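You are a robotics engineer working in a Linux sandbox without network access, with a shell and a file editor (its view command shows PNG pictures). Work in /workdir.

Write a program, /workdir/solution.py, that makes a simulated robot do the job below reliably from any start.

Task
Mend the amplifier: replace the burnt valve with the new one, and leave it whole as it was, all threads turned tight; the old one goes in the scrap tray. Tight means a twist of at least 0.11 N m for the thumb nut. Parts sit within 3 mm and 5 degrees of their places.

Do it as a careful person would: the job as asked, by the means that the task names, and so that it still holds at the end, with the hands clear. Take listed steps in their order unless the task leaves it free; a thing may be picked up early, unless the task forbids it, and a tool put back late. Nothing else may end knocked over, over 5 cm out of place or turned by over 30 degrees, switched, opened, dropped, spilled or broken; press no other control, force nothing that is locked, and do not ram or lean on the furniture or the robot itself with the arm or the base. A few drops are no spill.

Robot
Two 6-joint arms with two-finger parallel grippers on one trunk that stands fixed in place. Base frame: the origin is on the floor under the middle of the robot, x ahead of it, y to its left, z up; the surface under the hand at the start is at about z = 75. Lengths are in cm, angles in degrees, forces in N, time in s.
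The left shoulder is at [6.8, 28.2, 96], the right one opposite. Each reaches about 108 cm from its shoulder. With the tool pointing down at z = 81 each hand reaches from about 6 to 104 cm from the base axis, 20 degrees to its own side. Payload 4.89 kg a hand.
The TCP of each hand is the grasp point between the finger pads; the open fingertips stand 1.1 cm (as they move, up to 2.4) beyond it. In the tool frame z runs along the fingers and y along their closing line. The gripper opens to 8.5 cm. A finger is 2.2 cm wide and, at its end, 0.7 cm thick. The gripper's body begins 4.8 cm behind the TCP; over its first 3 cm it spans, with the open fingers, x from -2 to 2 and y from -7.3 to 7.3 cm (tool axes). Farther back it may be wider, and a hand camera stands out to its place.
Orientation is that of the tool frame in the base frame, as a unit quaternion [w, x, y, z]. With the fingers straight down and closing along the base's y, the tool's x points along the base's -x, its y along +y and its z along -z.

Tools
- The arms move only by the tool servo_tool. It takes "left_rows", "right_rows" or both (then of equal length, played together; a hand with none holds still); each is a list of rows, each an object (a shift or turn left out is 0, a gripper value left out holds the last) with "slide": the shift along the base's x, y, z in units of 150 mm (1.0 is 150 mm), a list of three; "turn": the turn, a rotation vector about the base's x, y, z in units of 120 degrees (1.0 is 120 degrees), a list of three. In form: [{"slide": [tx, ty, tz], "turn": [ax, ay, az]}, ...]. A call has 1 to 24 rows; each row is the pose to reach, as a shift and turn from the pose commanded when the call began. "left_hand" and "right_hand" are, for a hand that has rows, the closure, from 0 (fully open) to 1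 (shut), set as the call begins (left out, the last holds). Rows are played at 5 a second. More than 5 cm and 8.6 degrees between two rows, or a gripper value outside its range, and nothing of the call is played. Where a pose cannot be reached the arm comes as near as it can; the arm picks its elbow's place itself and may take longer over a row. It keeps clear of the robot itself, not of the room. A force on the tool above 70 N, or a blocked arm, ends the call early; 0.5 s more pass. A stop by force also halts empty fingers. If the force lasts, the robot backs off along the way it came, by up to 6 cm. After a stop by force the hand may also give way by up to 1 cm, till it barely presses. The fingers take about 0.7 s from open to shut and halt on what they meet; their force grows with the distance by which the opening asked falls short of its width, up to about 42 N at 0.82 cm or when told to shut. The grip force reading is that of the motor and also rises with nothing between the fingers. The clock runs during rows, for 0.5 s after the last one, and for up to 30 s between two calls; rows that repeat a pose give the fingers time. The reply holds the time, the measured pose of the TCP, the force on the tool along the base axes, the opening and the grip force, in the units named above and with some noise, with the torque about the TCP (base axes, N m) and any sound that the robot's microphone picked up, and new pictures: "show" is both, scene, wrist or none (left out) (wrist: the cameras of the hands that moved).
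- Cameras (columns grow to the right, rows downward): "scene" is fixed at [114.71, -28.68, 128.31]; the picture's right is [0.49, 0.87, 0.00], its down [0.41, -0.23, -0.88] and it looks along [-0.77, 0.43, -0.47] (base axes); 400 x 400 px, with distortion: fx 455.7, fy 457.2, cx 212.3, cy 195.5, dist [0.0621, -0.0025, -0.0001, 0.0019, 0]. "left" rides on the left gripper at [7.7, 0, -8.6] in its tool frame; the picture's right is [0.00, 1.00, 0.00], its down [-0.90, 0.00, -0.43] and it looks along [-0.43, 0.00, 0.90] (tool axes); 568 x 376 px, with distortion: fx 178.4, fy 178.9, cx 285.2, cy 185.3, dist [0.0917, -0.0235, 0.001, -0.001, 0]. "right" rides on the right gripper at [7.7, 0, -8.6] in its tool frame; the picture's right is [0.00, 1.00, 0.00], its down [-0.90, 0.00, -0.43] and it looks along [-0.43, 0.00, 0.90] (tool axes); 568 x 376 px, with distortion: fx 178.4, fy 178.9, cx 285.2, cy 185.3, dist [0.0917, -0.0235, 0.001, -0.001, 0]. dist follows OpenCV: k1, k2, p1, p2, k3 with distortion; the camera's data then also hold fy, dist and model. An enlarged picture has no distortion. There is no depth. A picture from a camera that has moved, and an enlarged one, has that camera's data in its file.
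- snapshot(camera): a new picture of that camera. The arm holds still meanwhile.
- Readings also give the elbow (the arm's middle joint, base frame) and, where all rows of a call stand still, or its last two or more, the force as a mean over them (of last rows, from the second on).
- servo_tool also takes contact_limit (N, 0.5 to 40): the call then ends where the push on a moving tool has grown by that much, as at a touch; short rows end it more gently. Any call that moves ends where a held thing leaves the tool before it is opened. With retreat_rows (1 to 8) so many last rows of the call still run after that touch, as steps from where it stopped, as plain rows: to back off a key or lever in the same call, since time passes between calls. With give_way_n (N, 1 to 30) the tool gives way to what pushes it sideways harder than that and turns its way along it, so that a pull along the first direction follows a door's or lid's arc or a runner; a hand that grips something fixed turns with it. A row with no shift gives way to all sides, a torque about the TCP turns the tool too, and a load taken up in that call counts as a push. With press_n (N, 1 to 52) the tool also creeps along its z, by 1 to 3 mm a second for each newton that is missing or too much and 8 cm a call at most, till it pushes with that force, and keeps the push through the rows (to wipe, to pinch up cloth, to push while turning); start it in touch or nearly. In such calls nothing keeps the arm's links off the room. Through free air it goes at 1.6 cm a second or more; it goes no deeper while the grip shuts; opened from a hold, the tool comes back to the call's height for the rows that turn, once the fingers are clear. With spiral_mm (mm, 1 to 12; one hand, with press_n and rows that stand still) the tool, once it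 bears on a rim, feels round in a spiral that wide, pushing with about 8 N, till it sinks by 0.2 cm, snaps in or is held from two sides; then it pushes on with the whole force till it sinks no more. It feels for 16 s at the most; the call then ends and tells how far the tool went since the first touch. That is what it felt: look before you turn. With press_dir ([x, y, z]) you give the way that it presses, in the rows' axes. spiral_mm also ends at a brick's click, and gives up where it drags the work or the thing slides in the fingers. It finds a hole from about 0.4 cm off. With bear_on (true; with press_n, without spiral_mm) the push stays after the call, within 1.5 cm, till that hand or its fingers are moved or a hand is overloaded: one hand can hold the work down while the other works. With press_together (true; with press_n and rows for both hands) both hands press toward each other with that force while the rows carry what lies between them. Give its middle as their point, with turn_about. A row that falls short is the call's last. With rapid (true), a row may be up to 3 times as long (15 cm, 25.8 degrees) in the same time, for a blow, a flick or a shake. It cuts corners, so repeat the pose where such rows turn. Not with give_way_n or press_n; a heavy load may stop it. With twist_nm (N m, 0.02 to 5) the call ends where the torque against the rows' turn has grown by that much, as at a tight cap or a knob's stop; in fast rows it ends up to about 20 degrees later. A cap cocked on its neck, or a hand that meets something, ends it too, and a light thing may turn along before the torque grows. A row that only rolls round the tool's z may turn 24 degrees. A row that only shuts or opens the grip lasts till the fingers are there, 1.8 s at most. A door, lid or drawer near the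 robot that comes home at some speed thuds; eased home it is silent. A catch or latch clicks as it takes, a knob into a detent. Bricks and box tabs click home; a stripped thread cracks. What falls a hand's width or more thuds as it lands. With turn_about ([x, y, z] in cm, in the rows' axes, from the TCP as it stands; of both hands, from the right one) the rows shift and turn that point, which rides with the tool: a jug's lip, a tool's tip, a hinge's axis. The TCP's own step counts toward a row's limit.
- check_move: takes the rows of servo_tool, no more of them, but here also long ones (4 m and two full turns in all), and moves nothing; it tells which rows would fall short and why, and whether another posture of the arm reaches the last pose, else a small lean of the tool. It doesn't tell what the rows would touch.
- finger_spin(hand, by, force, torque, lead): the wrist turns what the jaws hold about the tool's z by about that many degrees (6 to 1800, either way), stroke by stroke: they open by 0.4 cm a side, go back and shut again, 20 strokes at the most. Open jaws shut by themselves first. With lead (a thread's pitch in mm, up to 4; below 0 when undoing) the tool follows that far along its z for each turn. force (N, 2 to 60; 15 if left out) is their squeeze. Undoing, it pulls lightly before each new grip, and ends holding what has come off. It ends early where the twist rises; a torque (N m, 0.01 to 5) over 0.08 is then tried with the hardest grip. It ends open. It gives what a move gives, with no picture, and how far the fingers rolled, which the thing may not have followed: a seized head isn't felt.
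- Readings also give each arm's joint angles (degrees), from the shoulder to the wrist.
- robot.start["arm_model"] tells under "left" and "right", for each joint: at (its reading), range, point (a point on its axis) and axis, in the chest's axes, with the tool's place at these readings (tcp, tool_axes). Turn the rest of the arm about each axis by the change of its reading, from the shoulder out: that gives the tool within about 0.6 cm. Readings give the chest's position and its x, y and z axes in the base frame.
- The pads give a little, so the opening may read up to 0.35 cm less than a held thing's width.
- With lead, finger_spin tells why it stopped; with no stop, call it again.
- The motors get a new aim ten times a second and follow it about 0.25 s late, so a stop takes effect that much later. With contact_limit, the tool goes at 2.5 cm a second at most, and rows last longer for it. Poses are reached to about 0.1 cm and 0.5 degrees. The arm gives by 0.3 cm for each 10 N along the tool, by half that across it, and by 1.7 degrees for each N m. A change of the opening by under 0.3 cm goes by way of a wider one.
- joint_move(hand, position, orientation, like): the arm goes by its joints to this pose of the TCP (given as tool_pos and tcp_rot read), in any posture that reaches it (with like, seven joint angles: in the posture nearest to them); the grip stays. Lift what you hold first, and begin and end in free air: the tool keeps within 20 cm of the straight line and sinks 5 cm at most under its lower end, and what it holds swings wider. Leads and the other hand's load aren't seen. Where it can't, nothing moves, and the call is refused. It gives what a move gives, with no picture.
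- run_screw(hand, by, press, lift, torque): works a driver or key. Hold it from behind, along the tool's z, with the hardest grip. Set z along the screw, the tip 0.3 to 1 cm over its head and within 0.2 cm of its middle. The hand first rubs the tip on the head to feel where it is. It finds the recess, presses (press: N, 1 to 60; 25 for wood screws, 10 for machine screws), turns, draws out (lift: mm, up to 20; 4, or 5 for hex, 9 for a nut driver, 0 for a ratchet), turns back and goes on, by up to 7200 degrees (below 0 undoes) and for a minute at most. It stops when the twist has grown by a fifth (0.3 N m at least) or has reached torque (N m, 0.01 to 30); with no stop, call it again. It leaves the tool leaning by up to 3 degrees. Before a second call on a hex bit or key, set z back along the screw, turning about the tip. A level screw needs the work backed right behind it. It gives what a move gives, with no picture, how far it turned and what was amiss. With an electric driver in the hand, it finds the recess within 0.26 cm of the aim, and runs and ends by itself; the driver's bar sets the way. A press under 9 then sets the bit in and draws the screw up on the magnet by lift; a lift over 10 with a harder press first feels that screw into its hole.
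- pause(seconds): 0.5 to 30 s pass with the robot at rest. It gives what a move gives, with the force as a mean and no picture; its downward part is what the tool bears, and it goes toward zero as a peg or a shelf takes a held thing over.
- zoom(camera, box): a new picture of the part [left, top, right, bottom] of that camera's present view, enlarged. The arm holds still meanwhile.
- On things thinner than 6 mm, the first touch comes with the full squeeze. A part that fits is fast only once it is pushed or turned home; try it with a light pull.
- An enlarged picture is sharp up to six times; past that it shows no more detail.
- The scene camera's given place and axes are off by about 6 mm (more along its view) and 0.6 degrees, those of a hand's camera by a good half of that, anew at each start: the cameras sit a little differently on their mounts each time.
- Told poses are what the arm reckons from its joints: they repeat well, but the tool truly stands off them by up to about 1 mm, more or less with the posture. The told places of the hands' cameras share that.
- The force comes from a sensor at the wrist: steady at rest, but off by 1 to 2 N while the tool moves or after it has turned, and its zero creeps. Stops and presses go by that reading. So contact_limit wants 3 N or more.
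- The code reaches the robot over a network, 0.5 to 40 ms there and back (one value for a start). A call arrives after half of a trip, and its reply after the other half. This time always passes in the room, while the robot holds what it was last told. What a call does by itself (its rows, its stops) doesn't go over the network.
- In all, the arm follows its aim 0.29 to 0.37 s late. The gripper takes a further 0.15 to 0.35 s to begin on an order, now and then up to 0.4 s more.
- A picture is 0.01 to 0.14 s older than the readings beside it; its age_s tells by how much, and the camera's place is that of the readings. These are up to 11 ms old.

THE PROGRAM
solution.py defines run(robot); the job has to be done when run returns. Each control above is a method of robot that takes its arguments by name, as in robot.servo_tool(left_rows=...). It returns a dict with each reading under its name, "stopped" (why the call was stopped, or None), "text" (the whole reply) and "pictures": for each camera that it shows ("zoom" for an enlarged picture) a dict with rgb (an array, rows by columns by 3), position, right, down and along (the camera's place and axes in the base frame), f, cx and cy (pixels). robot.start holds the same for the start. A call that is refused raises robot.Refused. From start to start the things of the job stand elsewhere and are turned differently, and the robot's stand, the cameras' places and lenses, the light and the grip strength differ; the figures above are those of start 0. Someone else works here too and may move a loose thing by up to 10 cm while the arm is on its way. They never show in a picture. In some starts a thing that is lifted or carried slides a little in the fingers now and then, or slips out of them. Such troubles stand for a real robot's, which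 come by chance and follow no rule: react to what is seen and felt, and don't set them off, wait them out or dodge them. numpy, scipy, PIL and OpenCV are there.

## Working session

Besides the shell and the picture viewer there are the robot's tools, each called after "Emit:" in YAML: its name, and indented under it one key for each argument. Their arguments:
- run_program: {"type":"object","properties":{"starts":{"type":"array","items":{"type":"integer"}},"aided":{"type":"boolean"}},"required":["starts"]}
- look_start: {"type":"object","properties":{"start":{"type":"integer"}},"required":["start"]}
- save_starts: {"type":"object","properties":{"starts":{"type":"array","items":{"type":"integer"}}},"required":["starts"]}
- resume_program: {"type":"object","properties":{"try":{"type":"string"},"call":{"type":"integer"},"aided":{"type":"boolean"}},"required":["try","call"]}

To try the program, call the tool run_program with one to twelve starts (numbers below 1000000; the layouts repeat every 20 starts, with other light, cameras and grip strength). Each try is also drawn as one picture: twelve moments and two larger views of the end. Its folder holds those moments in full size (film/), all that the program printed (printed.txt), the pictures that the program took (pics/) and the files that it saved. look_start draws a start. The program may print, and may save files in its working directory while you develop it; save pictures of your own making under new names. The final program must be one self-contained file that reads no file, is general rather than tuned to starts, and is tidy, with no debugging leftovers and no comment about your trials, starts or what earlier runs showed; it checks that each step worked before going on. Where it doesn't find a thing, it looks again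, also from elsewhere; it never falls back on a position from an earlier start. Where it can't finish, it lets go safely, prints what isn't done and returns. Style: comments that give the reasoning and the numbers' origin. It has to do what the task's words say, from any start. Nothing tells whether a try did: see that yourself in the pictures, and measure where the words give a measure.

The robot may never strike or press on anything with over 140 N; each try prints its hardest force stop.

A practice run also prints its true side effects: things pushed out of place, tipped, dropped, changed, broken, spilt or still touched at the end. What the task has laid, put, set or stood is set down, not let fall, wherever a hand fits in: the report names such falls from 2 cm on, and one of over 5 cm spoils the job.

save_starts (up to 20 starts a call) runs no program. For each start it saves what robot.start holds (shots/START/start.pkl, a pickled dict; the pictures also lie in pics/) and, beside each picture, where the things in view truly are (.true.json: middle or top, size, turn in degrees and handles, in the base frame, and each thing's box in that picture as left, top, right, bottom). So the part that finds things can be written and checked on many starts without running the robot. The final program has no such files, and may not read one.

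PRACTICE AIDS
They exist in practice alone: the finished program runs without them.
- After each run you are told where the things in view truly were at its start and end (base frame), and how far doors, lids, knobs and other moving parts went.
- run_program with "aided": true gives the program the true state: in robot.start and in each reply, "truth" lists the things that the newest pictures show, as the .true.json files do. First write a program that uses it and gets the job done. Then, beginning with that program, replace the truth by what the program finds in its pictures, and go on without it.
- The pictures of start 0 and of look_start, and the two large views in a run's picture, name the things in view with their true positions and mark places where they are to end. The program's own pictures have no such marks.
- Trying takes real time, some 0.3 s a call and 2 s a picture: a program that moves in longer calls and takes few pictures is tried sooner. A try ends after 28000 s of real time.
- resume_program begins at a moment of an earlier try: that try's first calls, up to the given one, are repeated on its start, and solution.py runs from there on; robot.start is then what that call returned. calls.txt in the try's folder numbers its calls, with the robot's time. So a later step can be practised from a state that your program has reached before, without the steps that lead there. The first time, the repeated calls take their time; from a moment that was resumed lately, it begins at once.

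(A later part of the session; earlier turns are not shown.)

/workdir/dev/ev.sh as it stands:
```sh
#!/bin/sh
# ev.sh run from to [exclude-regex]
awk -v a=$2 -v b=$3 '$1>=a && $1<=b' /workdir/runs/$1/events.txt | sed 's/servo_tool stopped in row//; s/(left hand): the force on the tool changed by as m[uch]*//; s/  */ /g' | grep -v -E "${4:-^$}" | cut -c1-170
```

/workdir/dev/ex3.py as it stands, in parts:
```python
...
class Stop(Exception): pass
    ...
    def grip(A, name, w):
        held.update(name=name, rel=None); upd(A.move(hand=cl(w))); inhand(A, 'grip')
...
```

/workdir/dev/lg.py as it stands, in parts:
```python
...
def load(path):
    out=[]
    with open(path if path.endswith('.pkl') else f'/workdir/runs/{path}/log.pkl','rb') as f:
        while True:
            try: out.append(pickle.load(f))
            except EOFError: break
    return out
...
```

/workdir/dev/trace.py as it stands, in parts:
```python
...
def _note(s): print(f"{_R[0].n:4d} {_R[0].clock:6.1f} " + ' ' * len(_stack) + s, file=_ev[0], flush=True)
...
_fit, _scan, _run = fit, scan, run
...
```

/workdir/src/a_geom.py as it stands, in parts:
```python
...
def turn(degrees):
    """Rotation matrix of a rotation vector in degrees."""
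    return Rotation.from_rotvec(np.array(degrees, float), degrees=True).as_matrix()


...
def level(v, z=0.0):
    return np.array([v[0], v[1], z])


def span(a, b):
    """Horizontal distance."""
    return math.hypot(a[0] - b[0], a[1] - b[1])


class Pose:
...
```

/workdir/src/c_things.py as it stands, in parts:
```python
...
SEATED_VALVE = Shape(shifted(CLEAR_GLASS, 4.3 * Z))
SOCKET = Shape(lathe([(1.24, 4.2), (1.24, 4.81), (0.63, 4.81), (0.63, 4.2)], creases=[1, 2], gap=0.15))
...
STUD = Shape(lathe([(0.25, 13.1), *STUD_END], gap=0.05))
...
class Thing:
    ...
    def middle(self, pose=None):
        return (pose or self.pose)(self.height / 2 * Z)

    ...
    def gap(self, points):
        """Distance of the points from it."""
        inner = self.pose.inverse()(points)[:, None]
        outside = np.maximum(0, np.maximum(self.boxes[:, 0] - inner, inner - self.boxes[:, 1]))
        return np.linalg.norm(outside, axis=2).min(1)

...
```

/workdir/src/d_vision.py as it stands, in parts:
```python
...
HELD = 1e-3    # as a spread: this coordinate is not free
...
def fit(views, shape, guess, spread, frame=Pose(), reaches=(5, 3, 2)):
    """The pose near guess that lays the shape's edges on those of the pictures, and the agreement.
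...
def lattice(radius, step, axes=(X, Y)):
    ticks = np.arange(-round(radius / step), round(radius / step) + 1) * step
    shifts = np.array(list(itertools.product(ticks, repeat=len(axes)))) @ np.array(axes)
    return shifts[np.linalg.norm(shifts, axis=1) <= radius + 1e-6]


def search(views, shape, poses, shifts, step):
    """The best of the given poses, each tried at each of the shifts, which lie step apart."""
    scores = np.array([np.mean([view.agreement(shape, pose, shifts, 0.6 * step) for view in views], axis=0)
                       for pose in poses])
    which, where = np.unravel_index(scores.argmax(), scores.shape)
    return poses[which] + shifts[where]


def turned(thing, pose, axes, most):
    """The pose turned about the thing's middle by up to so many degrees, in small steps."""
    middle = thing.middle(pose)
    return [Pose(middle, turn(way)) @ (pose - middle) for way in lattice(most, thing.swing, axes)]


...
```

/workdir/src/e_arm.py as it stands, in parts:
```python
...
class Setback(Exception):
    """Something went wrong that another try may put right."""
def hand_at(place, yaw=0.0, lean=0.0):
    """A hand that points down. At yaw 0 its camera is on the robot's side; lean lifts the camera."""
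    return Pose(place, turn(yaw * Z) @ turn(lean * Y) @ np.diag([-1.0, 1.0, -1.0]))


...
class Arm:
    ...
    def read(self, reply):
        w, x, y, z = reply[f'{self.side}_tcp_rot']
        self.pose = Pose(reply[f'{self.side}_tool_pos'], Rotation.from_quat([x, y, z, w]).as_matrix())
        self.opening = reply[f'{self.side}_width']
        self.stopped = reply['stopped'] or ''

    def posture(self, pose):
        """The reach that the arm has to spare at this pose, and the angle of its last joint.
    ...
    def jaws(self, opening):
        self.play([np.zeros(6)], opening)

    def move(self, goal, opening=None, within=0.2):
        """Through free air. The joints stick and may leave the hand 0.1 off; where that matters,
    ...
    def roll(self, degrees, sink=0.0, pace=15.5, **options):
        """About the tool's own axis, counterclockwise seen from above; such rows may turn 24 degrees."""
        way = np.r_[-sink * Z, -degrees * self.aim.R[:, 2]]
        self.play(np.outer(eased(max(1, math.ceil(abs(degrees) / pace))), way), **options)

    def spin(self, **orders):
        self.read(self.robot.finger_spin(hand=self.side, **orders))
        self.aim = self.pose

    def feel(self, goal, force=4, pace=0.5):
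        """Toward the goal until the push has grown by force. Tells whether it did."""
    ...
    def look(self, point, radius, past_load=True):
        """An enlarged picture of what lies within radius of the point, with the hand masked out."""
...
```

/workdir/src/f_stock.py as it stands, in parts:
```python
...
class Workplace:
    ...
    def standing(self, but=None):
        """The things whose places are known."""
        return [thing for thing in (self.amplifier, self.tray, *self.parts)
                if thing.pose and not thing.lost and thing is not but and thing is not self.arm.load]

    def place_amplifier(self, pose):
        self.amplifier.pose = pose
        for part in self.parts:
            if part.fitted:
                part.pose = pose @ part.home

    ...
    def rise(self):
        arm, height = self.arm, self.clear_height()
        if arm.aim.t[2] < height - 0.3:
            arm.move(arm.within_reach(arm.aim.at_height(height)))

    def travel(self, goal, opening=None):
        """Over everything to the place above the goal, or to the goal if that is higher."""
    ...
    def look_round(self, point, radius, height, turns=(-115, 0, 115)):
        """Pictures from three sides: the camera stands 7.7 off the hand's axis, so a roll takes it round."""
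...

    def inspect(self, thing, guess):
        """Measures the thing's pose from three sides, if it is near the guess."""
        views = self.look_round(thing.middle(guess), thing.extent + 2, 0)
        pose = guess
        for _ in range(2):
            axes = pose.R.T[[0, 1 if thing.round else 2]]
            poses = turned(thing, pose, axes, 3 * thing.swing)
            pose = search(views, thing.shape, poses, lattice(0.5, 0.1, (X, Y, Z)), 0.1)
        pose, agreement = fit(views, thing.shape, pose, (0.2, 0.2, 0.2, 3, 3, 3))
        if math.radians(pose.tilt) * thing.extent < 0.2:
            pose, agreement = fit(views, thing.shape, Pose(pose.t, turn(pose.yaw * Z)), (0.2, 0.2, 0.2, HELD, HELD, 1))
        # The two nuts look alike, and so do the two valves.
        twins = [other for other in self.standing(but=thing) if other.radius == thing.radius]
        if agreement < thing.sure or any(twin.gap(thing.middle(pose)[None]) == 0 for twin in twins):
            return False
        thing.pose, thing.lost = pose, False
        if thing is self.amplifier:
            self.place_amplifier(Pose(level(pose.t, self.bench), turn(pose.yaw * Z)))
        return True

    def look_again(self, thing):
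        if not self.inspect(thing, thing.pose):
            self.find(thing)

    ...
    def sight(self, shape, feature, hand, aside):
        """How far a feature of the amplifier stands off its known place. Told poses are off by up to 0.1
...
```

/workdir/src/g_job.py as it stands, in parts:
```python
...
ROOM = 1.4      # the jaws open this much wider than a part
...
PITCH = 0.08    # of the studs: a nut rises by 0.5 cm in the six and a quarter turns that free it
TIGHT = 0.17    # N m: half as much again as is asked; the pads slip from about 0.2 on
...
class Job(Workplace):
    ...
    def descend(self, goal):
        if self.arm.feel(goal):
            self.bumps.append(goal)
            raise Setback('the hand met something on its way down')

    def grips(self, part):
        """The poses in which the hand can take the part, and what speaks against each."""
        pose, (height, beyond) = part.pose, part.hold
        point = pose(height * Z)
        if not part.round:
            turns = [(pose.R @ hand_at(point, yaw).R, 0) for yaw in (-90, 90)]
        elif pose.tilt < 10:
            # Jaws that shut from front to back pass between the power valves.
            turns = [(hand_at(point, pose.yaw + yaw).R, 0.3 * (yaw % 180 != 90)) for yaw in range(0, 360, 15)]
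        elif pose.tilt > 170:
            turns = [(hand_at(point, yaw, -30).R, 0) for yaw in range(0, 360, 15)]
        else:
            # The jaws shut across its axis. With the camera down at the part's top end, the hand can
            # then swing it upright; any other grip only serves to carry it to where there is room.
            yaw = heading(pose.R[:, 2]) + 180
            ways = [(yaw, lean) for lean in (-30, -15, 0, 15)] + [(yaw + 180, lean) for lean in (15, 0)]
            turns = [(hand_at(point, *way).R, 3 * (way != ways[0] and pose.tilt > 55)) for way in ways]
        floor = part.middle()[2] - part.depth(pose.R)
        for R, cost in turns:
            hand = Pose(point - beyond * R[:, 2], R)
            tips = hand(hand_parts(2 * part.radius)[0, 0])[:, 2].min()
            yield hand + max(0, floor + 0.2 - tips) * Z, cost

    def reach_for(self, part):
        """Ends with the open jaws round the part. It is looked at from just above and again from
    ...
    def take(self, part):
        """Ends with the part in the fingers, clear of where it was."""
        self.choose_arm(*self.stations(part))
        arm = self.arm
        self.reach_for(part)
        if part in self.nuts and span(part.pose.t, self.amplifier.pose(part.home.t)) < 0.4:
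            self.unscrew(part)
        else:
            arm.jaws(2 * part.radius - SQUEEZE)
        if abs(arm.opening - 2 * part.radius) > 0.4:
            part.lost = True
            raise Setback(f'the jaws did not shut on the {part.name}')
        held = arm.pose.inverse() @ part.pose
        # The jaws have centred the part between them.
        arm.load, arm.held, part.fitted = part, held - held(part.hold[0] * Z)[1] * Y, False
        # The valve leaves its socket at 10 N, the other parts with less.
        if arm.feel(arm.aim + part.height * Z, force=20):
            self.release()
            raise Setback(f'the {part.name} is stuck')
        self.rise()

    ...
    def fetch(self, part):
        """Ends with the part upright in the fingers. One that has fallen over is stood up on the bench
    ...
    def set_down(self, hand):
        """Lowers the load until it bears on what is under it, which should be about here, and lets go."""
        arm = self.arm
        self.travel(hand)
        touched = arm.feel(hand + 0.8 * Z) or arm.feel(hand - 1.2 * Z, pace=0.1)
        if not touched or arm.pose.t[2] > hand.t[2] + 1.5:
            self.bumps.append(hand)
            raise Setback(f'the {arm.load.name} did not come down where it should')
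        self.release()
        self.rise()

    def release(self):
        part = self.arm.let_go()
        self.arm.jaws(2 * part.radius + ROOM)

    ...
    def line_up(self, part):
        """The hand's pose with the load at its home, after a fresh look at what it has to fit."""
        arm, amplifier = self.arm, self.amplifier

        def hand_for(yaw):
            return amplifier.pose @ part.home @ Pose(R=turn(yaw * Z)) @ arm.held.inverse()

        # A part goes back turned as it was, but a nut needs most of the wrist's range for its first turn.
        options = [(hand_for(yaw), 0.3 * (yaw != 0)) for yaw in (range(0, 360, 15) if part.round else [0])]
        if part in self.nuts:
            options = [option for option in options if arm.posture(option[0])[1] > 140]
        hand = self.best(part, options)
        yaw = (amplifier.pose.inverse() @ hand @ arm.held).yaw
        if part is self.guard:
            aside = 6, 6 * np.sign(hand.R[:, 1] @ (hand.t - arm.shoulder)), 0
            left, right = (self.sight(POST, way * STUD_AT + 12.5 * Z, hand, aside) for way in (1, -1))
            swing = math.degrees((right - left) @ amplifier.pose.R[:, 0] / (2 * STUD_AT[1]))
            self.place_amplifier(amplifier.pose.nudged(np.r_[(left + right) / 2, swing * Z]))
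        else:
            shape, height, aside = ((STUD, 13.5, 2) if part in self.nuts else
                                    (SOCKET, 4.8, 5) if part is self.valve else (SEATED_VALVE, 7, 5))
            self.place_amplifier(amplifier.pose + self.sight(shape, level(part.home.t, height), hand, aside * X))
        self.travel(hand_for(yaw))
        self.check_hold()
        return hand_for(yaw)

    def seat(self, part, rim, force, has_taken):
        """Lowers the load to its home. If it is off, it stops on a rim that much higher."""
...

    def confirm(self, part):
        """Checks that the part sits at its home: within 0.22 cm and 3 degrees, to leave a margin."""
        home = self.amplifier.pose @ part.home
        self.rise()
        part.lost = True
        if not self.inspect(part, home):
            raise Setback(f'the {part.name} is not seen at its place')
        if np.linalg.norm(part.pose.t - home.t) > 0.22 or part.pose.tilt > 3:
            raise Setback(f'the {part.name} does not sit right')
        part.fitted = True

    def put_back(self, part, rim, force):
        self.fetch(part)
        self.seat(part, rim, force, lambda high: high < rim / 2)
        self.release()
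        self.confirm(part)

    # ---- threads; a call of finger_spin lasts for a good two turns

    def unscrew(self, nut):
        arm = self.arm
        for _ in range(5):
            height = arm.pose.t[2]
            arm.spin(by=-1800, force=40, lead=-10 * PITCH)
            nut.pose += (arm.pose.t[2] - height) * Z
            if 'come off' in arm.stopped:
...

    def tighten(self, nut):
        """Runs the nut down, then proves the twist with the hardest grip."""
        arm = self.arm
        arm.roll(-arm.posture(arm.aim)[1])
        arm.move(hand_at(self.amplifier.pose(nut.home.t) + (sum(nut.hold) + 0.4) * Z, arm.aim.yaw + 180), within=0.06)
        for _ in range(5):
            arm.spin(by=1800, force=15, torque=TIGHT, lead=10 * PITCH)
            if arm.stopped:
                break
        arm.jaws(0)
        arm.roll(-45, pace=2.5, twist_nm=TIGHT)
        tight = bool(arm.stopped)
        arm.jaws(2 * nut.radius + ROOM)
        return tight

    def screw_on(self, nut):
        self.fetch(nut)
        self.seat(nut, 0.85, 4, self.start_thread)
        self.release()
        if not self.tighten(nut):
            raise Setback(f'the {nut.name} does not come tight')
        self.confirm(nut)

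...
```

View /workdir/runs/019_start0/film.png

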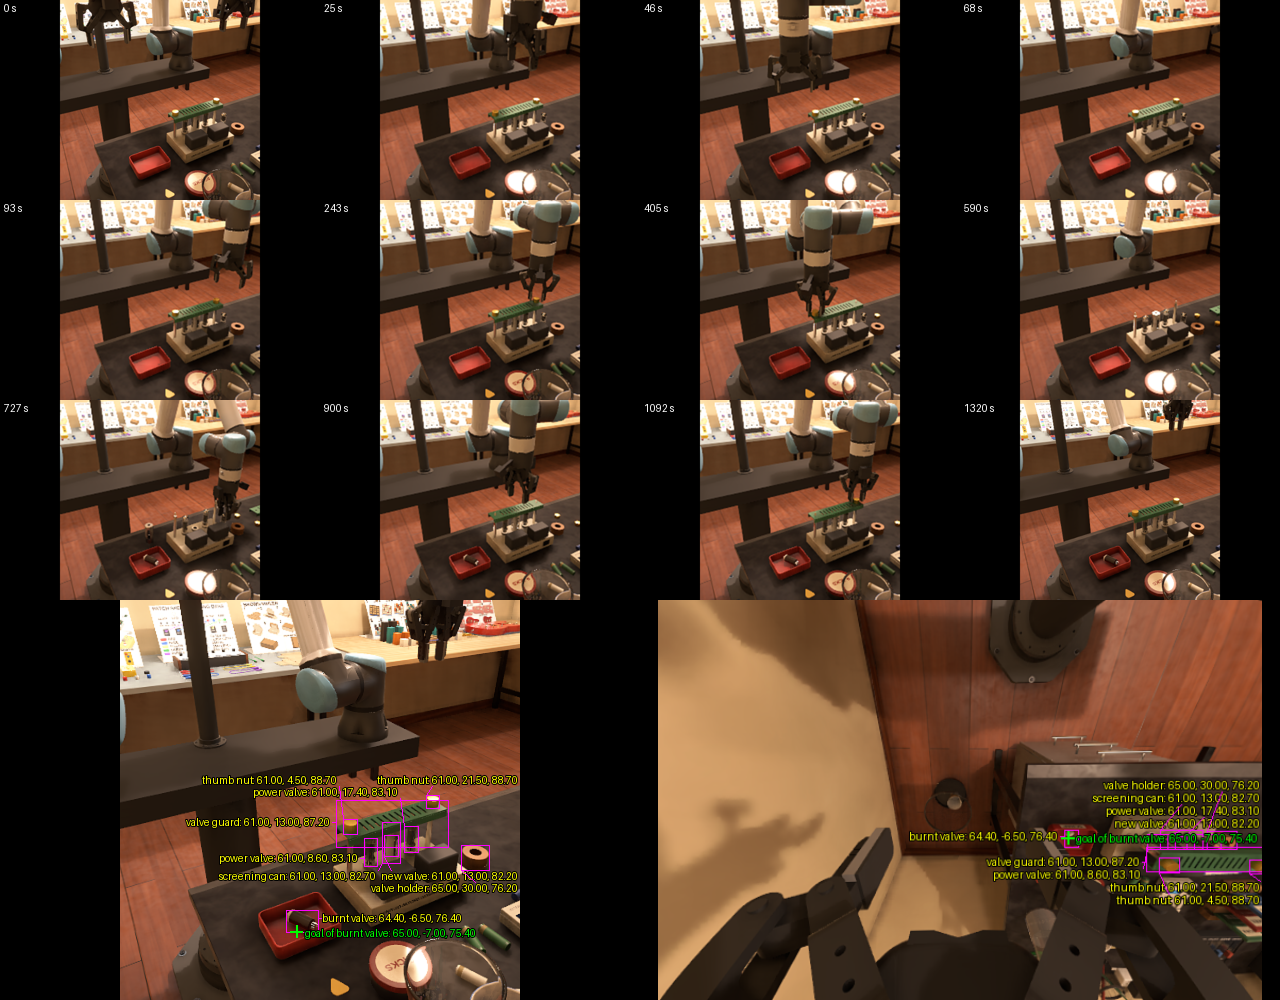

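```bash
cd /workdir; dev/ev.sh 019_start0 48 420 "^ *[0-9]+ [0-9.]+ (best|= \[[^E]*$|glance|check_hold|park|inspect|sight)" | cut -c1-140 | sed 's/ERR [a-z]* *[a-z]* \[/ERR [/' | awk '$1>=60' | grep -v -E "^[0-9 .]+ fit" | tail -100
```

```text
 94 405.3 ! finger_spin [] pos [60.98, 4.5, 90.92] F [1.2, 1.8, -1.5] T -0.01 w 3.26
 95 468.4 ! finger_spin [] pos [60.95, 4.49, 91.12] F [1.0, 2.1, -1.6] T -0.01 w 3.26
 96 530.1 ! finger_spin it has come off its thread and is still held [] pos [60.97, 4.5, 91.79] F [1.1, 1.9, -2.5] T 0.0 w 2.21
 99 532.6 = held [-0.07 0.00 2.86 y-50.9 t177.4] slant -2.4 ERR [-0.03 0.12 -0.04] tilt 3.4/2
 99 532.6 set_down [65.85 39.95 77.94 y-165.0 t177.6]
 104 550.2 ! 12 [] pos [65.88, 39.98, 77.81] F [0.1, -0.5, 0.1] T 0.0 w 2.21
 106 553.8 take guard
 110 560.7 = [61.00 12.95 86.57 y0.0 t0.0] ERR [ 0. -0.05 0.12] tilt 0.0/0
 113 563.9 = [61.00 12.96 86.57 y0.0 t0.0] ERR [-0. -0.04 0.12] tilt 0.0/0
 118 568.6 = held [0.02 -0.03 2.39 y90.0 t179.9] slant 0.1 ERR [-0.05 0.01 0.06] tilt 0.2/0
 118 568.6 set_down [59.07 54.97 77.46 y90.0 t179.9]
 123 585.0 ! 11 [] pos [59.12, 54.94, 77.47] F [0.1, 0.0, 0.6] T -0.05 w 4.39
 125 588.7 take can
 129 597.0 = [61.01 12.96 79.27 y0.0 t0.0] ERR [ 0.01 -0.04 0.08] tilt 0.0/0
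 132 600.6 = [61.01 12.94 79.27 y0.0 t0.0] ERR [ 0.01 -0.06 0.08] tilt 0.0/0
 135 606.3 ! servo_tool ['heard: pop'] pos [60.97, 12.96, 93.29] F [0.2, 0.0, -0.5] T -0.02 w 3.03
 137 607.8 = held [-0.03 0.00 7.02 y90.1 t179.7] slant 0.2 ERR [-0.01 0.01 0.11] tilt 0.1/0
 137 607.8 set_down [54.04 -2.01 82.09 y150.0 t179.8]
 142 622.7 ! 12 [] pos [54.0, -2.01, 82.09] F [0.1, 0.2, 0.4] T 0.02 w 3.03
 144 626.2 discard burnt valve
 144 626.2 take burnt valve
 148 633.5 = [61.04 12.97 79.37 y0.0 t0.0] ERR [ 0.04 -0.03 0.02] tilt 0.0/0
 151 637.0 = [61.00 12.93 79.37 y0.0 t0.0] ERR [-0. -0.07 0.02] tilt 0.0/0
 154 642.9 ! servo_tool ['heard: pop'] pos [60.97, 12.91, 90.04] F [0.1, 0.2, -0.6] T -0.02 w 2.07
 156 644.5 = held [0.01 0.03 5.37 y90.1 t179.9] slant -0.1 ERR [-0. -0.05 0.19] tilt 0.2/1
 165 656.8 = True [65.02 -7.03 75.05 y-89.9 t0.0] ERR [ 0.02 -0.03 0.05] tilt 0.0/0
 170 671.6 = [65.00 -7.05 75.05 y-89.9 t0.0] ERR [ 0. -0.05 0.05] tilt 0.0/0
 170 671.6 set_down [63.02 -8.17 79.23 y30.0 t123.0]
 175 686.9 ! 17 [] pos [63.04, -8.16, 78.83] F [-0.2, -0.1, 0.6] T -0.06 w 2.07
 177 690.4 find burnt valve
 185 701.4 scan 2.9s [66.86 -5.36 76.49 y-156.0 t90.0] [55.42 -2.54 80.40 y180.0 t180.0] [75.99 -8.15 76.11 y60.0 t90.0] [65.36 3.46 80.26 y
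 193 713.8 = True [66.86 -5.13 76.46 y121.1 t89.8] ERR [-0.03 -0.01 0.07] tilt 89.8/90
 193 713.8 take new valve
 196 723.0 = [58.78 28.46 75.13 y-2.3 t0.0] ERR [ 0.08 -0.04 0.18] tilt 0.0/0
 199 726.5 = [58.76 28.46 75.13 y-2.3 t0.0] ERR [ 0.06 -0.04 0.18] tilt 0.0/0
 204 733.5 = held [-0.06 -0.01 5.30 y90.0 t180.0] slant 0.0 ERR [0. 0.04 0.17] tilt 0.1/0
 204 733.5 seat new valve 0.50 18 
 208 738.1 = held [-0.06 -0.01 5.30 y90.0 t180.0] slant 0.0 ERR [0.04 0.05 0.15] tilt 0.2/0
 214 752.2 ! 17 ['heard: snap'] pos [61.05, 13.03, 84.75] F [0.0, 0.2, -0.2] T 0.01 w 2.04
 215 753.2 confirm new valve
 225 765.7 = True [61.06 12.99 79.45 y-1.1 t0.0] ERR [ 0.06 -0.01 0.1 ] tilt 0.0/1
 225 765.7 take can
 229 775.3 = [54.04 -1.96 75.07 y59.9 t0.1] ERR [ 0.04 -0.07 0.08] tilt 0.1/0
 232 778.8 = [54.06 -1.98 75.07 y59.9 t0.1] ERR [ 0.06 -0.08 0.08] tilt 0.1/0
 237 786.4 = held [-0.02 -0.02 6.99 y89.9 t179.7] slant 0.3 ERR [ 0.03 -0.01 0.04] tilt 0.1/0
 237 786.4 seat can 0.80 8 
 242 792.3 = held [-0.02 -0.02 6.99 y89.9 t179.7] slant 0.3 ERR [-0.02 -0.07 0.07] tilt 0.2/0
 246 802.4 ! 10 [] pos [61.15, 13.0, 87.02] F [0.2, -0.3, 0.6] T -0.01 w 3.03
 254 812.8 ! 10 [] pos [61.23, 12.93, 87.04] F [0.1, 0.1, 0.7] T -0.01 w 3.03
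 262 823.2 ! 11 [] pos [61.16, 13.15, 87.01] F [-0.1, 0.0, 1.1] T 0.0 w 3.03
 267 829.8 ! 10 [] pos [61.08, 13.05, 87.03] F [0.0, 0.1, 1.2] T 0.0 w 3.03
 275 841.6 ! 17 ['heard: snap'] pos [60.99, 12.91, 86.24] F [-1.5, -2.8, 1.4] T -0.02 w 3.03
 276 842.8 confirm can
 286 855.1 = True [61.03 12.99 79.30 y1.7 t0.0] ERR [ 0.03 -0.01 0.11] tilt 0.0/0
 286 855.1 take guard
 291 868.8 = [59.17 55.02 75.07 y0.1 t0.0] ERR [0.07 0.02 0.12] tilt 0.0/0
 294 871.9 = [59.15 55.05 75.07 y0.1 t0.0] ERR [0.05 0.05 0.12] tilt 0.0/0
 299 877.7 = held [0.04 -0.01 2.38 y-90.2 t180.0] slant 0.0 ERR [0.07 0.07 0.07] tilt 0.1/0
 299 877.7 seat guard 1.20 4 
 305 885.4 = held [0.04 -0.01 2.38 y-90.2 t180.0] slant 0.0 ERR [0.11 0.03 0.04] tilt 0.2/0
 310 895.8 ! 21 [] pos [61.02, 13.1, 88.9] F [0.0, -0.3, 0.8] T 0.0 w 4.39
 311 897.1 confirm guard
 320 907.7 = True [61.07 13.01 86.57 y-0.3 t0.0] ERR [0.07 0.01 0.12] tilt 0.0/0
 320 907.7 screw_on left nut
 320 907.7 take left nut
 325 920.9 = [57.92 36.98 75.08 y-124.6 t0.5] ERR [ 0.02 -0.01 0.12] tilt 0.5/0
 328 923.8 = [57.96 36.99 75.08 y-124.6 t0.5] ERR [ 0.06 -0.01 0.12] tilt 0.5/0
 333 930.0 = held [-0.11 -0.00 2.63 y-90.1 t179.1] slant 0.9 ERR [-0. -0.05 0.11] tilt 0.5/0
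 333 930.0 seat left nut 0.85 4 
 338 937.3 = held [-0.11 -0.01 2.58 y-90.1 t179.1] slant 0.9 ERR [-0.02 -0.03 0.19] tilt 0.3/1
 345 947.3 ! 9 [] pos [61.04, 21.46, 91.2] F [0.5, -0.4, 0.5] T 0.01 w 2.18
 345 947.3 start_thread 0.55
 347 953.6 ! 4 [] pos [61.05, 21.54, 91.13] F [-0.1, -0.9, 0.1] T -0.02 w 2.11
 347 953.6 = True
 348 954.8 tighten left nut
 352 1024.2 ! finger_spin [] pos [60.97, 21.5, 91.0] F [0.2, 0.3, 0.1] T -0.01 w 3.23
 353 1092.4 ! finger_spin the twist at the wrist rose to the torque asked for [] pos [60.9, 21.5, 90.97] F [0.9, 1.9, -0.4] T -0.03 w 3.23
 355 1094.9 ! 3 (left hand): the torque grew by the amount asked; the [] pos [60.9, 21.5, 90.98] F [0.1, 0.4, 0.2] T -0.23 w 2.11
 356 1096.2 = True
 356 1096.2 confirm left nut
 366 1109.0 = True [61.04 21.52 88.07 y9.9 t0.0] ERR [0.04 0.02 0.11] tilt 0.0/0
 366 1109.0 screw_on right nut
 366 1109.0 take right nut
 371 1121.9 = [66.00 40.00 75.08 y-114.1 t0.8] ERR [ 0.1 -0.01 0.12] tilt 0.8/0
 374 1124.8 = [66.00 40.01 75.08 y-114.1 t0.8] ERR [ 0.11 -0. 0.12] tilt 0.8/0
 379 1131.0 = held [-0.01 -0.00 2.74 y-89.7 t179.2] slant -0.3 ERR [ 0.13 -0. 0.03] tilt 0.9/0
 379 1131.0 seat right nut 0.85 4 
 384 1139.9 = held [-0.01 -0.00 2.74 y-89.7 t179.2] slant -0.3 ERR [0.05 0.07 0.04] tilt 0.1/1
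 391 1150.1 ! 10 [] pos [60.93, 4.47, 91.24] F [-0.4, -0.2, 0.3] T 0.02 w 2.18
 391 1150.1 start_thread 0.43
 393 1156.5 ! 4 [] pos [60.91, 4.46, 91.19] F [0.0, -0.6, -0.1] T -0.01 w 2.11
 393 1156.5 = True
 394 1157.9 tighten right nut
 398 1227.3 ! finger_spin [] pos [60.95, 4.47, 90.94] F [-0.1, 0.4, -0.7] T 0.0 w 3.23
 399 1295.9 ! finger_spin the twist at the wrist rose to the torque asked for [] pos [61.03, 4.4, 90.8] F [0.4, 1.4, -0.6] T 0.01 w 3.23
 401 1298.5 ! 4 (left hand): the torque grew by the amount asked; the [] pos [61.03, 4.4, 90.8] F [0.2, 0.0, 0.0] T -0.19 w 2.11
 402 1299.7 = True
 402 1299.7 confirm right nut
 412 1312.6 = True [61.04 4.51 88.08 y5.5 t0.0] ERR [0.04 0.01 0.12] tilt 0.0/0
 412 1312.6 retire 
```

```bash
cd /workdir && ls -l --time-style=full-iso runs/019_start*/{solution.py,log.pkl,film.png} | cut -c25-; dev/ev.sh 019_start0 204 276 "best|glance|inspect" | cut -c1-130 | grep -E "sight|fit|!|= \[[^E]*$" | head -30; echo; dev/ev.sh 019_start15 180 445 "best|glance|check_hold|park|scan" | cut -c1-130| grep -v -E "^[0-9 .]+ = \[" | head -120; python - <<'E'
import sys; sys.path.insert(0,'dev')
from lg import *
for n,t,k,d in load('019_start0'):
    if n=='finger_spin': print(k['by'],[l for l in d['text'].split('\n') if 'roll' in l])
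E
```

```text
  1253081 1970-01-01 00:00:00.000000000 +0000 runs/019_start0/film.png
 30221794 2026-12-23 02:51:32.854493901 +0000 runs/019_start0/log.pkl
    63010 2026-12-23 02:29:38.611876679 +0000 runs/019_start0/solution.py
  1088944 1970-01-01 00:00:00.000000000 +0000 runs/019_start15/film.png
 31983134 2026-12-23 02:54:15.304728810 +0000 runs/019_start15/log.pkl
    63010 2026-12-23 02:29:36.459603062 +0000 runs/019_start15/solution.py
 204 733.5 fit [-0.06 -0.01 5.30 y90.0 t180.0] 0.73
 204 733.5 = [61.06 13.05 84.67 y90.1 t180.0]
 204 733.5 sight [0. 0. 4.8] [61.06 13.05 84.67 y90.1 t180.0] [5. 0. 0.]
 206 736.5 fit [61.07 12.98 75.07 y0.0 t0.0] 0.87
 206 736.5 = [ 0.03 -0.01 0. ]
 208 738.1 fit [-0.06 -0.01 5.30 y90.0 t180.0] 0.60
 214 752.2 ! 17 ['heard: snap'] pos [61.05, 13.03, 84.75] F [0.0, 0.2, -0.2] T 0.01 w 2.04
 225 765.7 fit [61.03 13.00 79.46 y-0.8 t0.5] 0.65
 225 765.7 fit [61.06 12.99 79.45 y-1.1 t0.0] 0.63
 225 765.7 = [54.04 -2.01 82.07 y149.9 t180.0]
 229 775.3 fit [54.04 -1.96 75.07 y59.9 t0.1] 0.89
 232 778.8 fit [54.06 -1.98 75.07 y59.9 t0.1] 0.87
 237 786.4 fit [-0.02 -0.02 6.99 y89.9 t179.7] 0.86
 237 786.4 = [61.09 12.97 86.26 y89.9 t179.7]
 237 786.4 sight [0. 0. 7.] [61.09 12.97 86.26 y89.9 t179.7] [5. 0. 0.]
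 240 790.6 fit [61.10 13.00 75.07 y0.0 t0.0] 0.73
 240 790.6 = [ 0.02 0.01 -0. ]
 242 792.3 fit [-0.02 -0.02 6.99 y89.9 t179.7] 0.84
 246 802.4 ! 10 [] pos [61.15, 13.0, 87.02] F [0.2, -0.3, 0.6] T -0.01 w 3.03
 254 812.8 ! 10 [] pos [61.23, 12.93, 87.04] F [0.1, 0.1, 0.7] T -0.01 w 3.03
 262 823.2 ! 11 [] pos [61.16, 13.15, 87.01] F [-0.1, 0.0, 1.1] T 0.0 w 3.03
 267 829.8 ! 10 [] pos [61.08, 13.05, 87.03] F [0.0, 0.1, 1.2] T 0.0 w 3.03
 275 841.6 ! 17 ['heard: snap'] pos [60.99, 12.91, 86.24] F [-1.5, -2.8, 1.4] T -0.02 w 3.03

 183 705.5 inspect burnt valve [87.62 -16.72 76.41 y180.0 t90.0]
 191 718.2 fit [87.62 -16.71 76.35 y137.5 t88.9] 0.76
 191 718.2 = True [87.62 -16.71 76.35 y137.5 t88.9] ERR burnt valve [-0.03 -0.06 -0.1 ] tilt 88.9/90
 191 718.2 take new valve
 194 726.9 fit [73.01 16.38 75.08 y2.4 t0.0] 0.83
 197 730.5 fit [73.00 16.37 75.08 y2.4 t0.0] 0.80
 202 737.5 fit [-0.02 0.03 5.63 y90.1 t179.9] 0.82
 202 737.5 = held [-0.02 0.03 5.63 y90.1 t179.9] slant -0.1 ERR new valve [-0.01 -0.01 0.06] tilt 0.1/0
 202 737.5 seat new valve 0.50 18 
 202 737.5 sight [0. 0. 4.8] [80.97 3.00 84.95 y90.0 t179.9] [5. 0. 0.]
 204 740.5 fit [81.04 2.99 75.02 y-0.1 t0.0] 0.89
 206 742.1 fit [-0.02 0.02 5.61 y90.1 t179.9] 0.59
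 206 742.1 fit [-0.03 0.02 5.59 y90.0 t179.6] 0.59
 206 742.1 = held [-0.02 0.02 5.61 y90.1 t179.9] slant -0.1 ERR new valve [ 0.04 -0.01 0.09] tilt 0.1/0
 210 754.5 ! 19 ['heard: snap'] pos [81.01, 2.96, 84.95] F [0.5, 0.2, 0.9] T -0.01 w 2.05
 211 755.8 confirm new valve
 212 757.6 inspect new valve [81.04 2.99 79.32 y-0.1 t0.0]
 221 768.4 fit [81.02 3.42 79.45 y5.3 t5.4] 0.49
 221 768.4 = False [81.03 2.94 79.34 y0.1 t0.1] ERR new valve [ 0.03 -0.06 -0.01] tilt 0.1/0
 221 768.4 confirm RAISED the new valve is not seen at its place
 221 768.4 withdraw 
 222 770.3 inspect amplifier [81.04 2.99 75.02 y-0.1 t0.0]
 230 779.4 fit [81.02 2.98 75.02 y-0.1 t0.6] 0.68
 230 779.4 fit [81.00 2.98 75.03 y-0.1 t0.0] 0.68
 230 779.4 = True [81.00 2.98 75.02 y-0.1 t0.0] ERR amplifier [-0. -0.02 0.07] tilt 0.0/0
 230 779.4 find new valve
 238 790.4 inspect new valve [81.00 2.98 79.72 y0.0 t0.0]
 246 803.9 fit [80.99 2.97 79.38 y2.3 t0.2] 0.57
 246 803.9 fit [81.00 2.97 79.38 y2.9 t0.0] 0.57
 246 803.9 = True [81.00 2.97 79.38 y2.9 t0.0] ERR new valve [-0. -0.03 0.03] tilt 0.0/0
 246 803.9 take new valve
 250 810.3 fit [81.04 2.98 79.38 y2.9 t0.0] 0.60
 253 813.9 fit [81.01 2.96 79.38 y2.9 t0.0] 0.62
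 256 819.9 ! servo_tool ['heard: pop'] pos [81.03, 2.98, 90.02] F [0.3, 0.1, -0.3] T -0.01 w 2.05
 258 821.6 fit [-0.01 0.02 5.30 y89.8 t179.7] 0.52
 258 821.6 fit [-0.07 0.01 5.42 y89.8 t179.5] 0.55
 258 821.6 = held [-0.01 0.02 5.30 y89.8 t179.7] slant -0.1 ERR new valve [ 0.06 -0.04 0.08] tilt 0.0/1
 258 821.6 seat new valve 0.50 18 
 258 821.6 sight [0. 0. 4.8] [81.00 3.00 84.62 y89.7 t179.7] [5. 0. 0.]
 260 823.2 fit [81.00 2.96 75.02 y-0.1 t0.0] 0.88
 262 824.7 fit [-0.01 0.02 5.30 y89.8 t179.7] 0.54
 262 824.7 fit [-0.07 0.01 5.41 y89.8 t179.6] 0.56
 262 824.7 = held [-0.01 0.02 5.30 y89.8 t179.7] slant -0.1 ERR new valve [ 0.04 -0.06 0.16] tilt 0.1/1
 269 841.0 ! 19 ['heard: snap'] pos [80.99, 2.96, 84.71] F [0.3, 0.7, 1.4] T 0.01 w 2.05
 270 842.3 confirm new valve
 271 844.1 inspect new valve [81.00 2.96 79.32 y-0.1 t0.0]
 280 854.9 fit [81.00 2.96 79.41 y-0.3 t0.2] 0.59
 280 854.9 fit [81.00 2.96 79.41 y-0.5 t0.0] 0.59
 280 854.9 = True [81.00 2.96 79.41 y-0.5 t0.0] ERR new valve [ 0. -0.04 0.16] tilt 0.0/0
 280 854.9 take can
 284 866.1 fit [87.00 39.02 75.03 y89.9 t0.3] 0.83
 287 869.7 fit [87.03 39.01 75.03 y89.9 t0.3] 0.91
 292 877.4 fit [-0.09 -0.00 6.99 y90.0 t179.6] 0.75
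 292 877.4 = held [-0.09 -0.00 6.99 y90.0 t179.6] slant -0.3 ERR can [0.03 0.01 0.06] tilt 0.3/0
 292 877.4 seat can 0.80 8 
 292 877.4 sight [0. 0. 7.] [80.97 3.09 86.21 y89.9 t179.6] [5. 0. 0.]
 295 883.7 fit [81.04 2.98 75.02 y-0.1 t0.0] 0.72
 297 885.4 fit [-0.09 0.00 6.99 y90.0 t179.6] 0.85
 297 885.4 = held [-0.09 0.00 6.99 y90.0 t179.6] slant -0.3 ERR can [ 0.01 -0.06 0.07] tilt 0.5/1
 304 900.9 ! 18 ['heard: snap'] pos [80.99, 3.06, 86.21] F [-0.1, -0.2, 0.9] T 0.0 w 3.04
 305 902.2 confirm can
 306 903.8 inspect can [81.04 2.98 79.22 y-0.1 t0.0]
 315 914.6 fit [81.00 2.98 79.27 y-0.1 t0.0] 0.77
 315 914.6 fit [81.00 2.98 79.27 y-0.1 t0.0] 0.77
 315 914.6 = True [81.00 2.98 79.27 y-0.1 t0.0] ERR can [-0. -0.02 0.08] tilt 0.0/0
 315 914.6 take guard
 319 926.4 fit [77.01 44.04 75.02 y-0.1 t0.0] 0.97
 322 929.6 fit [77.04 44.02 75.02 y-0.1 t0.0] 0.84
 327 936.1 fit [0.06 0.04 2.39 y-90.2 t179.9] 0.75
 327 936.1 = held [0.06 0.04 2.39 y-90.2 t179.9] slant -0.1 ERR guard [-0.04 0.02 0.06] tilt 0.1/0
 327 936.1 seat guard 1.20 4 
 327 936.1 sight [ 0. 8.5 12.5] [81.07 3.03 88.91 y-90.3 t179.9] 6 -6.00 0
 329 939.4 fit [80.99 11.48 75.02 y-0.1 t0.0] 0.60
 329 939.4 sight [ 0. -8.5 12.5] [81.07 3.03 88.91 y-90.3 t179.9] 6 -6.00 0
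 331 941.9 fit [80.96 -5.54 75.02 y-0.1 t0.0] 0.63
 333 943.6 fit [0.06 0.02 2.40 y-90.2 t179.9] 0.69
 333 943.6 = held [0.06 0.02 2.40 y-90.2 t179.9] slant -0.1 ERR guard [0.05 0. 0.02] tilt 0.4/0
 340 956.1 ! 20 [] pos [81.01, 3.01, 88.92] F [-0.4, 0.2, 0.3] T 0.02 w 4.39
 341 957.4 confirm guard
 342 958.9 inspect guard [80.98 2.97 86.52 y-0.1 t0.0]
 350 968.1 fit [81.01 2.94 86.54 y-0.6 t0.0] 0.79
 350 968.1 fit [81.01 2.94 86.54 y-0.6 t0.0] 0.79
 350 968.1 = True [81.01 2.94 86.54 y-0.6 t0.0] ERR guard [0.01 0.04 0.09] tilt 0.0/0
 350 968.1 screw_on left nut
 350 968.1 take left nut
 355 981.0 fit [77.04 24.89 75.04 y-139.9 t1.1] 0.66
 358 984.0 fit [77.08 24.88 75.04 y-139.9 t1.1] 0.70
 363 990.4 fit [-0.07 0.03 2.61 y-90.4 t179.1] 0.62
 363 990.4 = held [-0.07 0.03 2.61 y-90.4 t179.1] slant 0.8 ERR left nut [0.06 0.01 0.05] tilt 0.7/0
 363 990.4 seat left nut 0.85 4 
 363 990.4 sight [ 0. 8.5 13.5] [81.05 11.48 90.63 y-45.6 t179.1] [2. 0. 0.]
 366 996.1 fit [80.93 11.50 75.02 y-0.1 t0.0] 0.85
 368 997.4 fit [-0.07 0.03 2.61 y-90.4 t179.1] 0.55
 368 997.4 fit [-0.17 0.02 2.76 y-90.5 t178.6] 0.81
 368 997.4 = held [-0.17 0.02 2.76 y-90.5 t178.6] slant -1.3 ERR left nut [-0.05 0.09 -0.08] tilt 2.2/1
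 375 1007.9 ! 11 [] pos [81.09, 11.37, 91.12] F [0.0, 0.5, 0.2] T 0.02 w 2.15
 375 1007.9 start_thread 0.35
 377 1014.4 ! 5 [] pos [81.14, 11.47, 91.04] F [-0.1, 0.3, -0.8] T 0.0 w 2.11
 377 1014.4 = True
 378 1015.7 tighten left nut
 381 1084.0 ! finger_spin [] pos [81.02, 11.49, 90.83] F [0.3, 0.0, -0.3] T -0.01 w 3.23
 382 1152.2 ! finger_spin the twist at the wrist rose to the torque asked for [] pos [81.06, 11.43, 90.52] F [3.6, 0.1, 0.9] T 0.0
 384 1155.2 ! 4 (left hand): the torque grew by the amount asked; the [] pos [81.06, 11.42, 90.52] F [0.2, -0.1, 0.5] T -0.13 w 2.
 385 1156.5 = True
 385 1156.5 confirm left nut
 386 1158.0 inspect left nut [80.93 11.50 88.02 y-0.1 t0.0]
 395 1169.3 fit [81.01 11.50 88.02 y9.1 t1.7] 0.72
 395 1169.3 fit [81.02 11.50 88.01 y9.6 t0.0] 0.68
 395 1169.3 = True [81.02 11.50 88.01 y9.6 t0.0] ERR left nut [ 0.02 -0. 0.05] tilt 0.0/0
 395 1169.3 screw_on right nut
 395 1169.3 take right nut
 400 1182.3 fit [84.04 29.95 75.04 y-130.6 t0.8] 0.72
 403 1185.3 fit [84.10 29.98 75.04 y-130.6 t0.8] 0.74
 408 1191.8 fit [0.00 0.03 2.61 y-89.8 t179.4] 0.58
 408 1191.8 fit [0.12 0.02 2.10 y-89.7 t161.4] 0.59
 408 1191.8 = held [0.00 0.03 2.61 y-89.8 t179.4] slant 0.4 ERR right nut [-0.03 0.04 0.04] tilt 0.8/0
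 408 1191.8 seat right nut 0.85 4 
 408 1191.8 sight [ 0. -8.5 13.5] [80.91 -5.45 90.63 y-44.9 t179.4] [2. 0. 0.]
 411 1199.4 fit [80.93 -5.50 75.02 y-0.1 t0.0] 0.93
 413 1200.7 fit [0.00 0.02 2.62 y-89.8 t179.4] 0.63
-1800 ['fingers rolled: -860.0']
-1800 ['fingers rolled: -720.0']
-1800 ['fingers rolled: -720.0']
-1800 ['fingers rolled: -850.0']
-1800 ['fingers rolled: -720.0']
-1800 ['fingers rolled: -720.0']
1800 ['fingers rolled: 1050.0']
1800 ['fingers rolled: 795.0']
1800 ['fingers rolled: 1050.0']
1800 ['fingers rolled: 820.0']
```

```bash
cd /workdir && cat > dev/ed.py <<'E'
def sub(path, old, new, count=1):
    path='/workdir/src/'+path
    s=open(path).read()
    assert old in s, (path, old)
    open(path,'w').write(s.replace(old,new,count))
def between(path, a, b, new):
    path='/workdir/src/'+path
    s=open(path).read()
    i=s.index(a); j=s.index(b,i+1) if b else len(s)
    open(path,'w').write(s[:i]+new+s[j:])
E
PYTHONPATH=dev python - <<'E'
from ed import *
sub('e_arm.py',"""        self.stopped = reply['stopped'] or ''
""","""        self.stopped = reply['stopped'] or ''
        self.heard = reply['text'].partition('heard:')[2]
""")
between('f_stock.py','    def inspect(self','    def look_again','''    def inspect(self, thing, guess, doubt=1.0):
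        """Measures the thing's pose from three sides, if it is near the guess."""
        views = self.look_round(thing.middle(guess), thing.extent + 2, 0)
        pose = guess
        for _ in range(2):
            poses = turned(thing, pose, pose.R.T[[0, 1 if thing.round else 2]], 3 * thing.swing)
            pose = search(views, thing.shape, poses, lattice(0.5, 0.1, (X, Y, Z)), 0.1)
        pose, agreement = max((fit(views, thing.shape, start, (0.2, 0.2, 0.2, 3, 3, 3)) for start in (guess, pose)),
                              key=lambda result: result[1])
        if pose.tilt < 1.3 * thing.swing:
            upright = Pose(pose.t, turn(pose.yaw * Z))
            pose, agreement = fit(views, thing.shape, upright, (0.2, 0.2, 0.2, HELD, HELD, HELD if thing.round else 1))
        # The two nuts look alike, and so do the two valves.
        twins = [other for other in self.standing(but=thing) if other.radius == thing.radius]
        if agreement < doubt * thing.sure or any(twin.gap(thing.middle(pose)[None]) == 0 for twin in twins):
            return False
        thing.pose, thing.lost = pose, False
        if thing is self.amplifier:
            self.place_amplifier(Pose(level(pose.t, self.bench), turn(pose.yaw * Z)))
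        return True

''')
sub('g_job.py','''            # Jaws that shut from front to back pass between the power valves.
            turns = [(hand_at(point, pose.yaw + yaw).R, 0.3 * (yaw % 180 != 90)) for yaw in range(0, 360, 15)]
''','''            # The usual grip shuts from front to back, so that the fingers pass between the power valves.
            usual = pose.yaw - 90 * self.arm.sign
            turns = [(hand_at(point, usual + yaw).R, 0.3 * (yaw != 0)) for yaw in range(0, 360, 15)]
''')
sub('g_job.py','''        self.reach_for(part)
        if part in self.nuts and''','''        self.reach_for(part)
        if part.fitted and part is self.burnt:
            # No look at the socket's place is closer than this one.
            self.place_amplifier(Pose(level(part.pose.t, self.bench), self.amplifier.pose.R))
        if part in self.nuts and''')
sub('g_job.py','''        touched = arm.feel(hand + 0.8 * Z) or arm.feel(hand - 1.2 * Z, pace=0.1)
        if not touched or arm.pose.t[2] > hand.t[2] + 1.5:
''','''        if arm.feel(hand + 0.9 * Z) or not arm.feel(hand - 1.2 * Z, pace=0.1):
''')
between('g_job.py','''        else:
            shape, height, aside''','        self.travel(hand_for(yaw))','''        elif part in self.nuts:
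            self.place_amplifier(amplifier.pose + self.sight(STUD, level(part.home.t, 13.5), hand, 2 * X))
        else:
            # From so far above, the socket's place is told only within 0.15 cm: enough to see if it has moved.
            shift = self.sight(SOCKET if part is self.valve else SEATED_VALVE, 6 * Z, hand, 5 * X)
            self.place_amplifier(amplifier.pose + shift * (np.linalg.norm(shift) > 0.2))
''')
between('g_job.py','    def confirm(self','    # ---- threads','''    def confirm(self, part):
        """Checks that the part sits at its home as closely as the task asks. It was felt to go there,
        so a fainter sight of it will do."""
        home = self.amplifier.pose @ part.home
        self.rise()
        part.lost = True
        if not self.inspect(part, home, doubt=0.7):
            raise Setback(f'the {part.name} is not seen at its place')
        if np.linalg.norm(part.pose.t - home.t) > 0.3 or part.pose.tilt > 5:
            raise Setback(f'the {part.name} does not sit right')
        part.fitted = True

    def put_back(self, part, rim, force):
        """Valve and can are fast once they have snapped in; the guard only has to sink over its studs."""
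        self.fetch(part)
        self.seat(part, rim, force, lambda high: high < rim / 2 if part is self.guard else 'snap' in self.arm.heard)
        self.release()
        self.confirm(part)

''')
between('g_job.py','    def tighten(self','    def screw_on','''    def tighten(self, nut):
        """Runs the nut down, then proves the twist with the hardest grip."""
        arm = self.arm
        hand = hand_at(self.amplifier.pose(nut.home.t) + sum(nut.hold) * Z)
        hand = hand_at(hand.t, -arm.posture(hand)[1])
        for _ in range(4):
            arm.move(hand + 3 * PITCH * Z, within=0.06)
            arm.spin(by=1800, force=15, torque=TIGHT, lead=10 * PITCH)
            if arm.stopped:
                break
        arm.move(hand, within=0.06)
        arm.jaws(0)
        arm.roll(-45, pace=2.5, twist_nm=TIGHT)
        tight = bool(arm.stopped)
        arm.jaws(2 * nut.radius + ROOM)
        return tight

''')
E
cat > dev/x3.py <<'E'


def experiment(robot):
    jobs = []
    init = Job.__init__
    def keep(self, r): init(self, r); jobs.append(self)
    Job.__init__ = keep
    _run(robot)
    J = jobs[0]; A = J.arm
    for nut in J.nuts:
        if not nut.fitted: continue
        hand = hand_at(nut.pose.t + 2.6 * Z); hand = hand_at(hand.t, -A.posture(hand)[1])
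        J.travel(hand, 3.5); J.descend(hand); A.move(hand, within=0.05)
        def rd():
            r = robot.pause(seconds=0.5); return r['left_ft_torque'][2]
        def yaw():
            A.look(nut.middle(), 3)
            ts = [t for t in robot.truth if t['name'] == 'thumb nut']
            return min(ts, key=lambda t: span(t['centre'], nut.pose.t))['yaw'] if ts else None
        z = rd(); out = [yaw()]; A.jaws(0)
        for k in range(8):
            A.roll(-1 if k < 5 else -5); out.append((round(z - rd(), 2), yaw()))
        _note(f'PROBE {out}')
        A.jaws(3.5); J.rise()
E
./mk.sh dev/x3.py
```

```text
1327 solution.py
```

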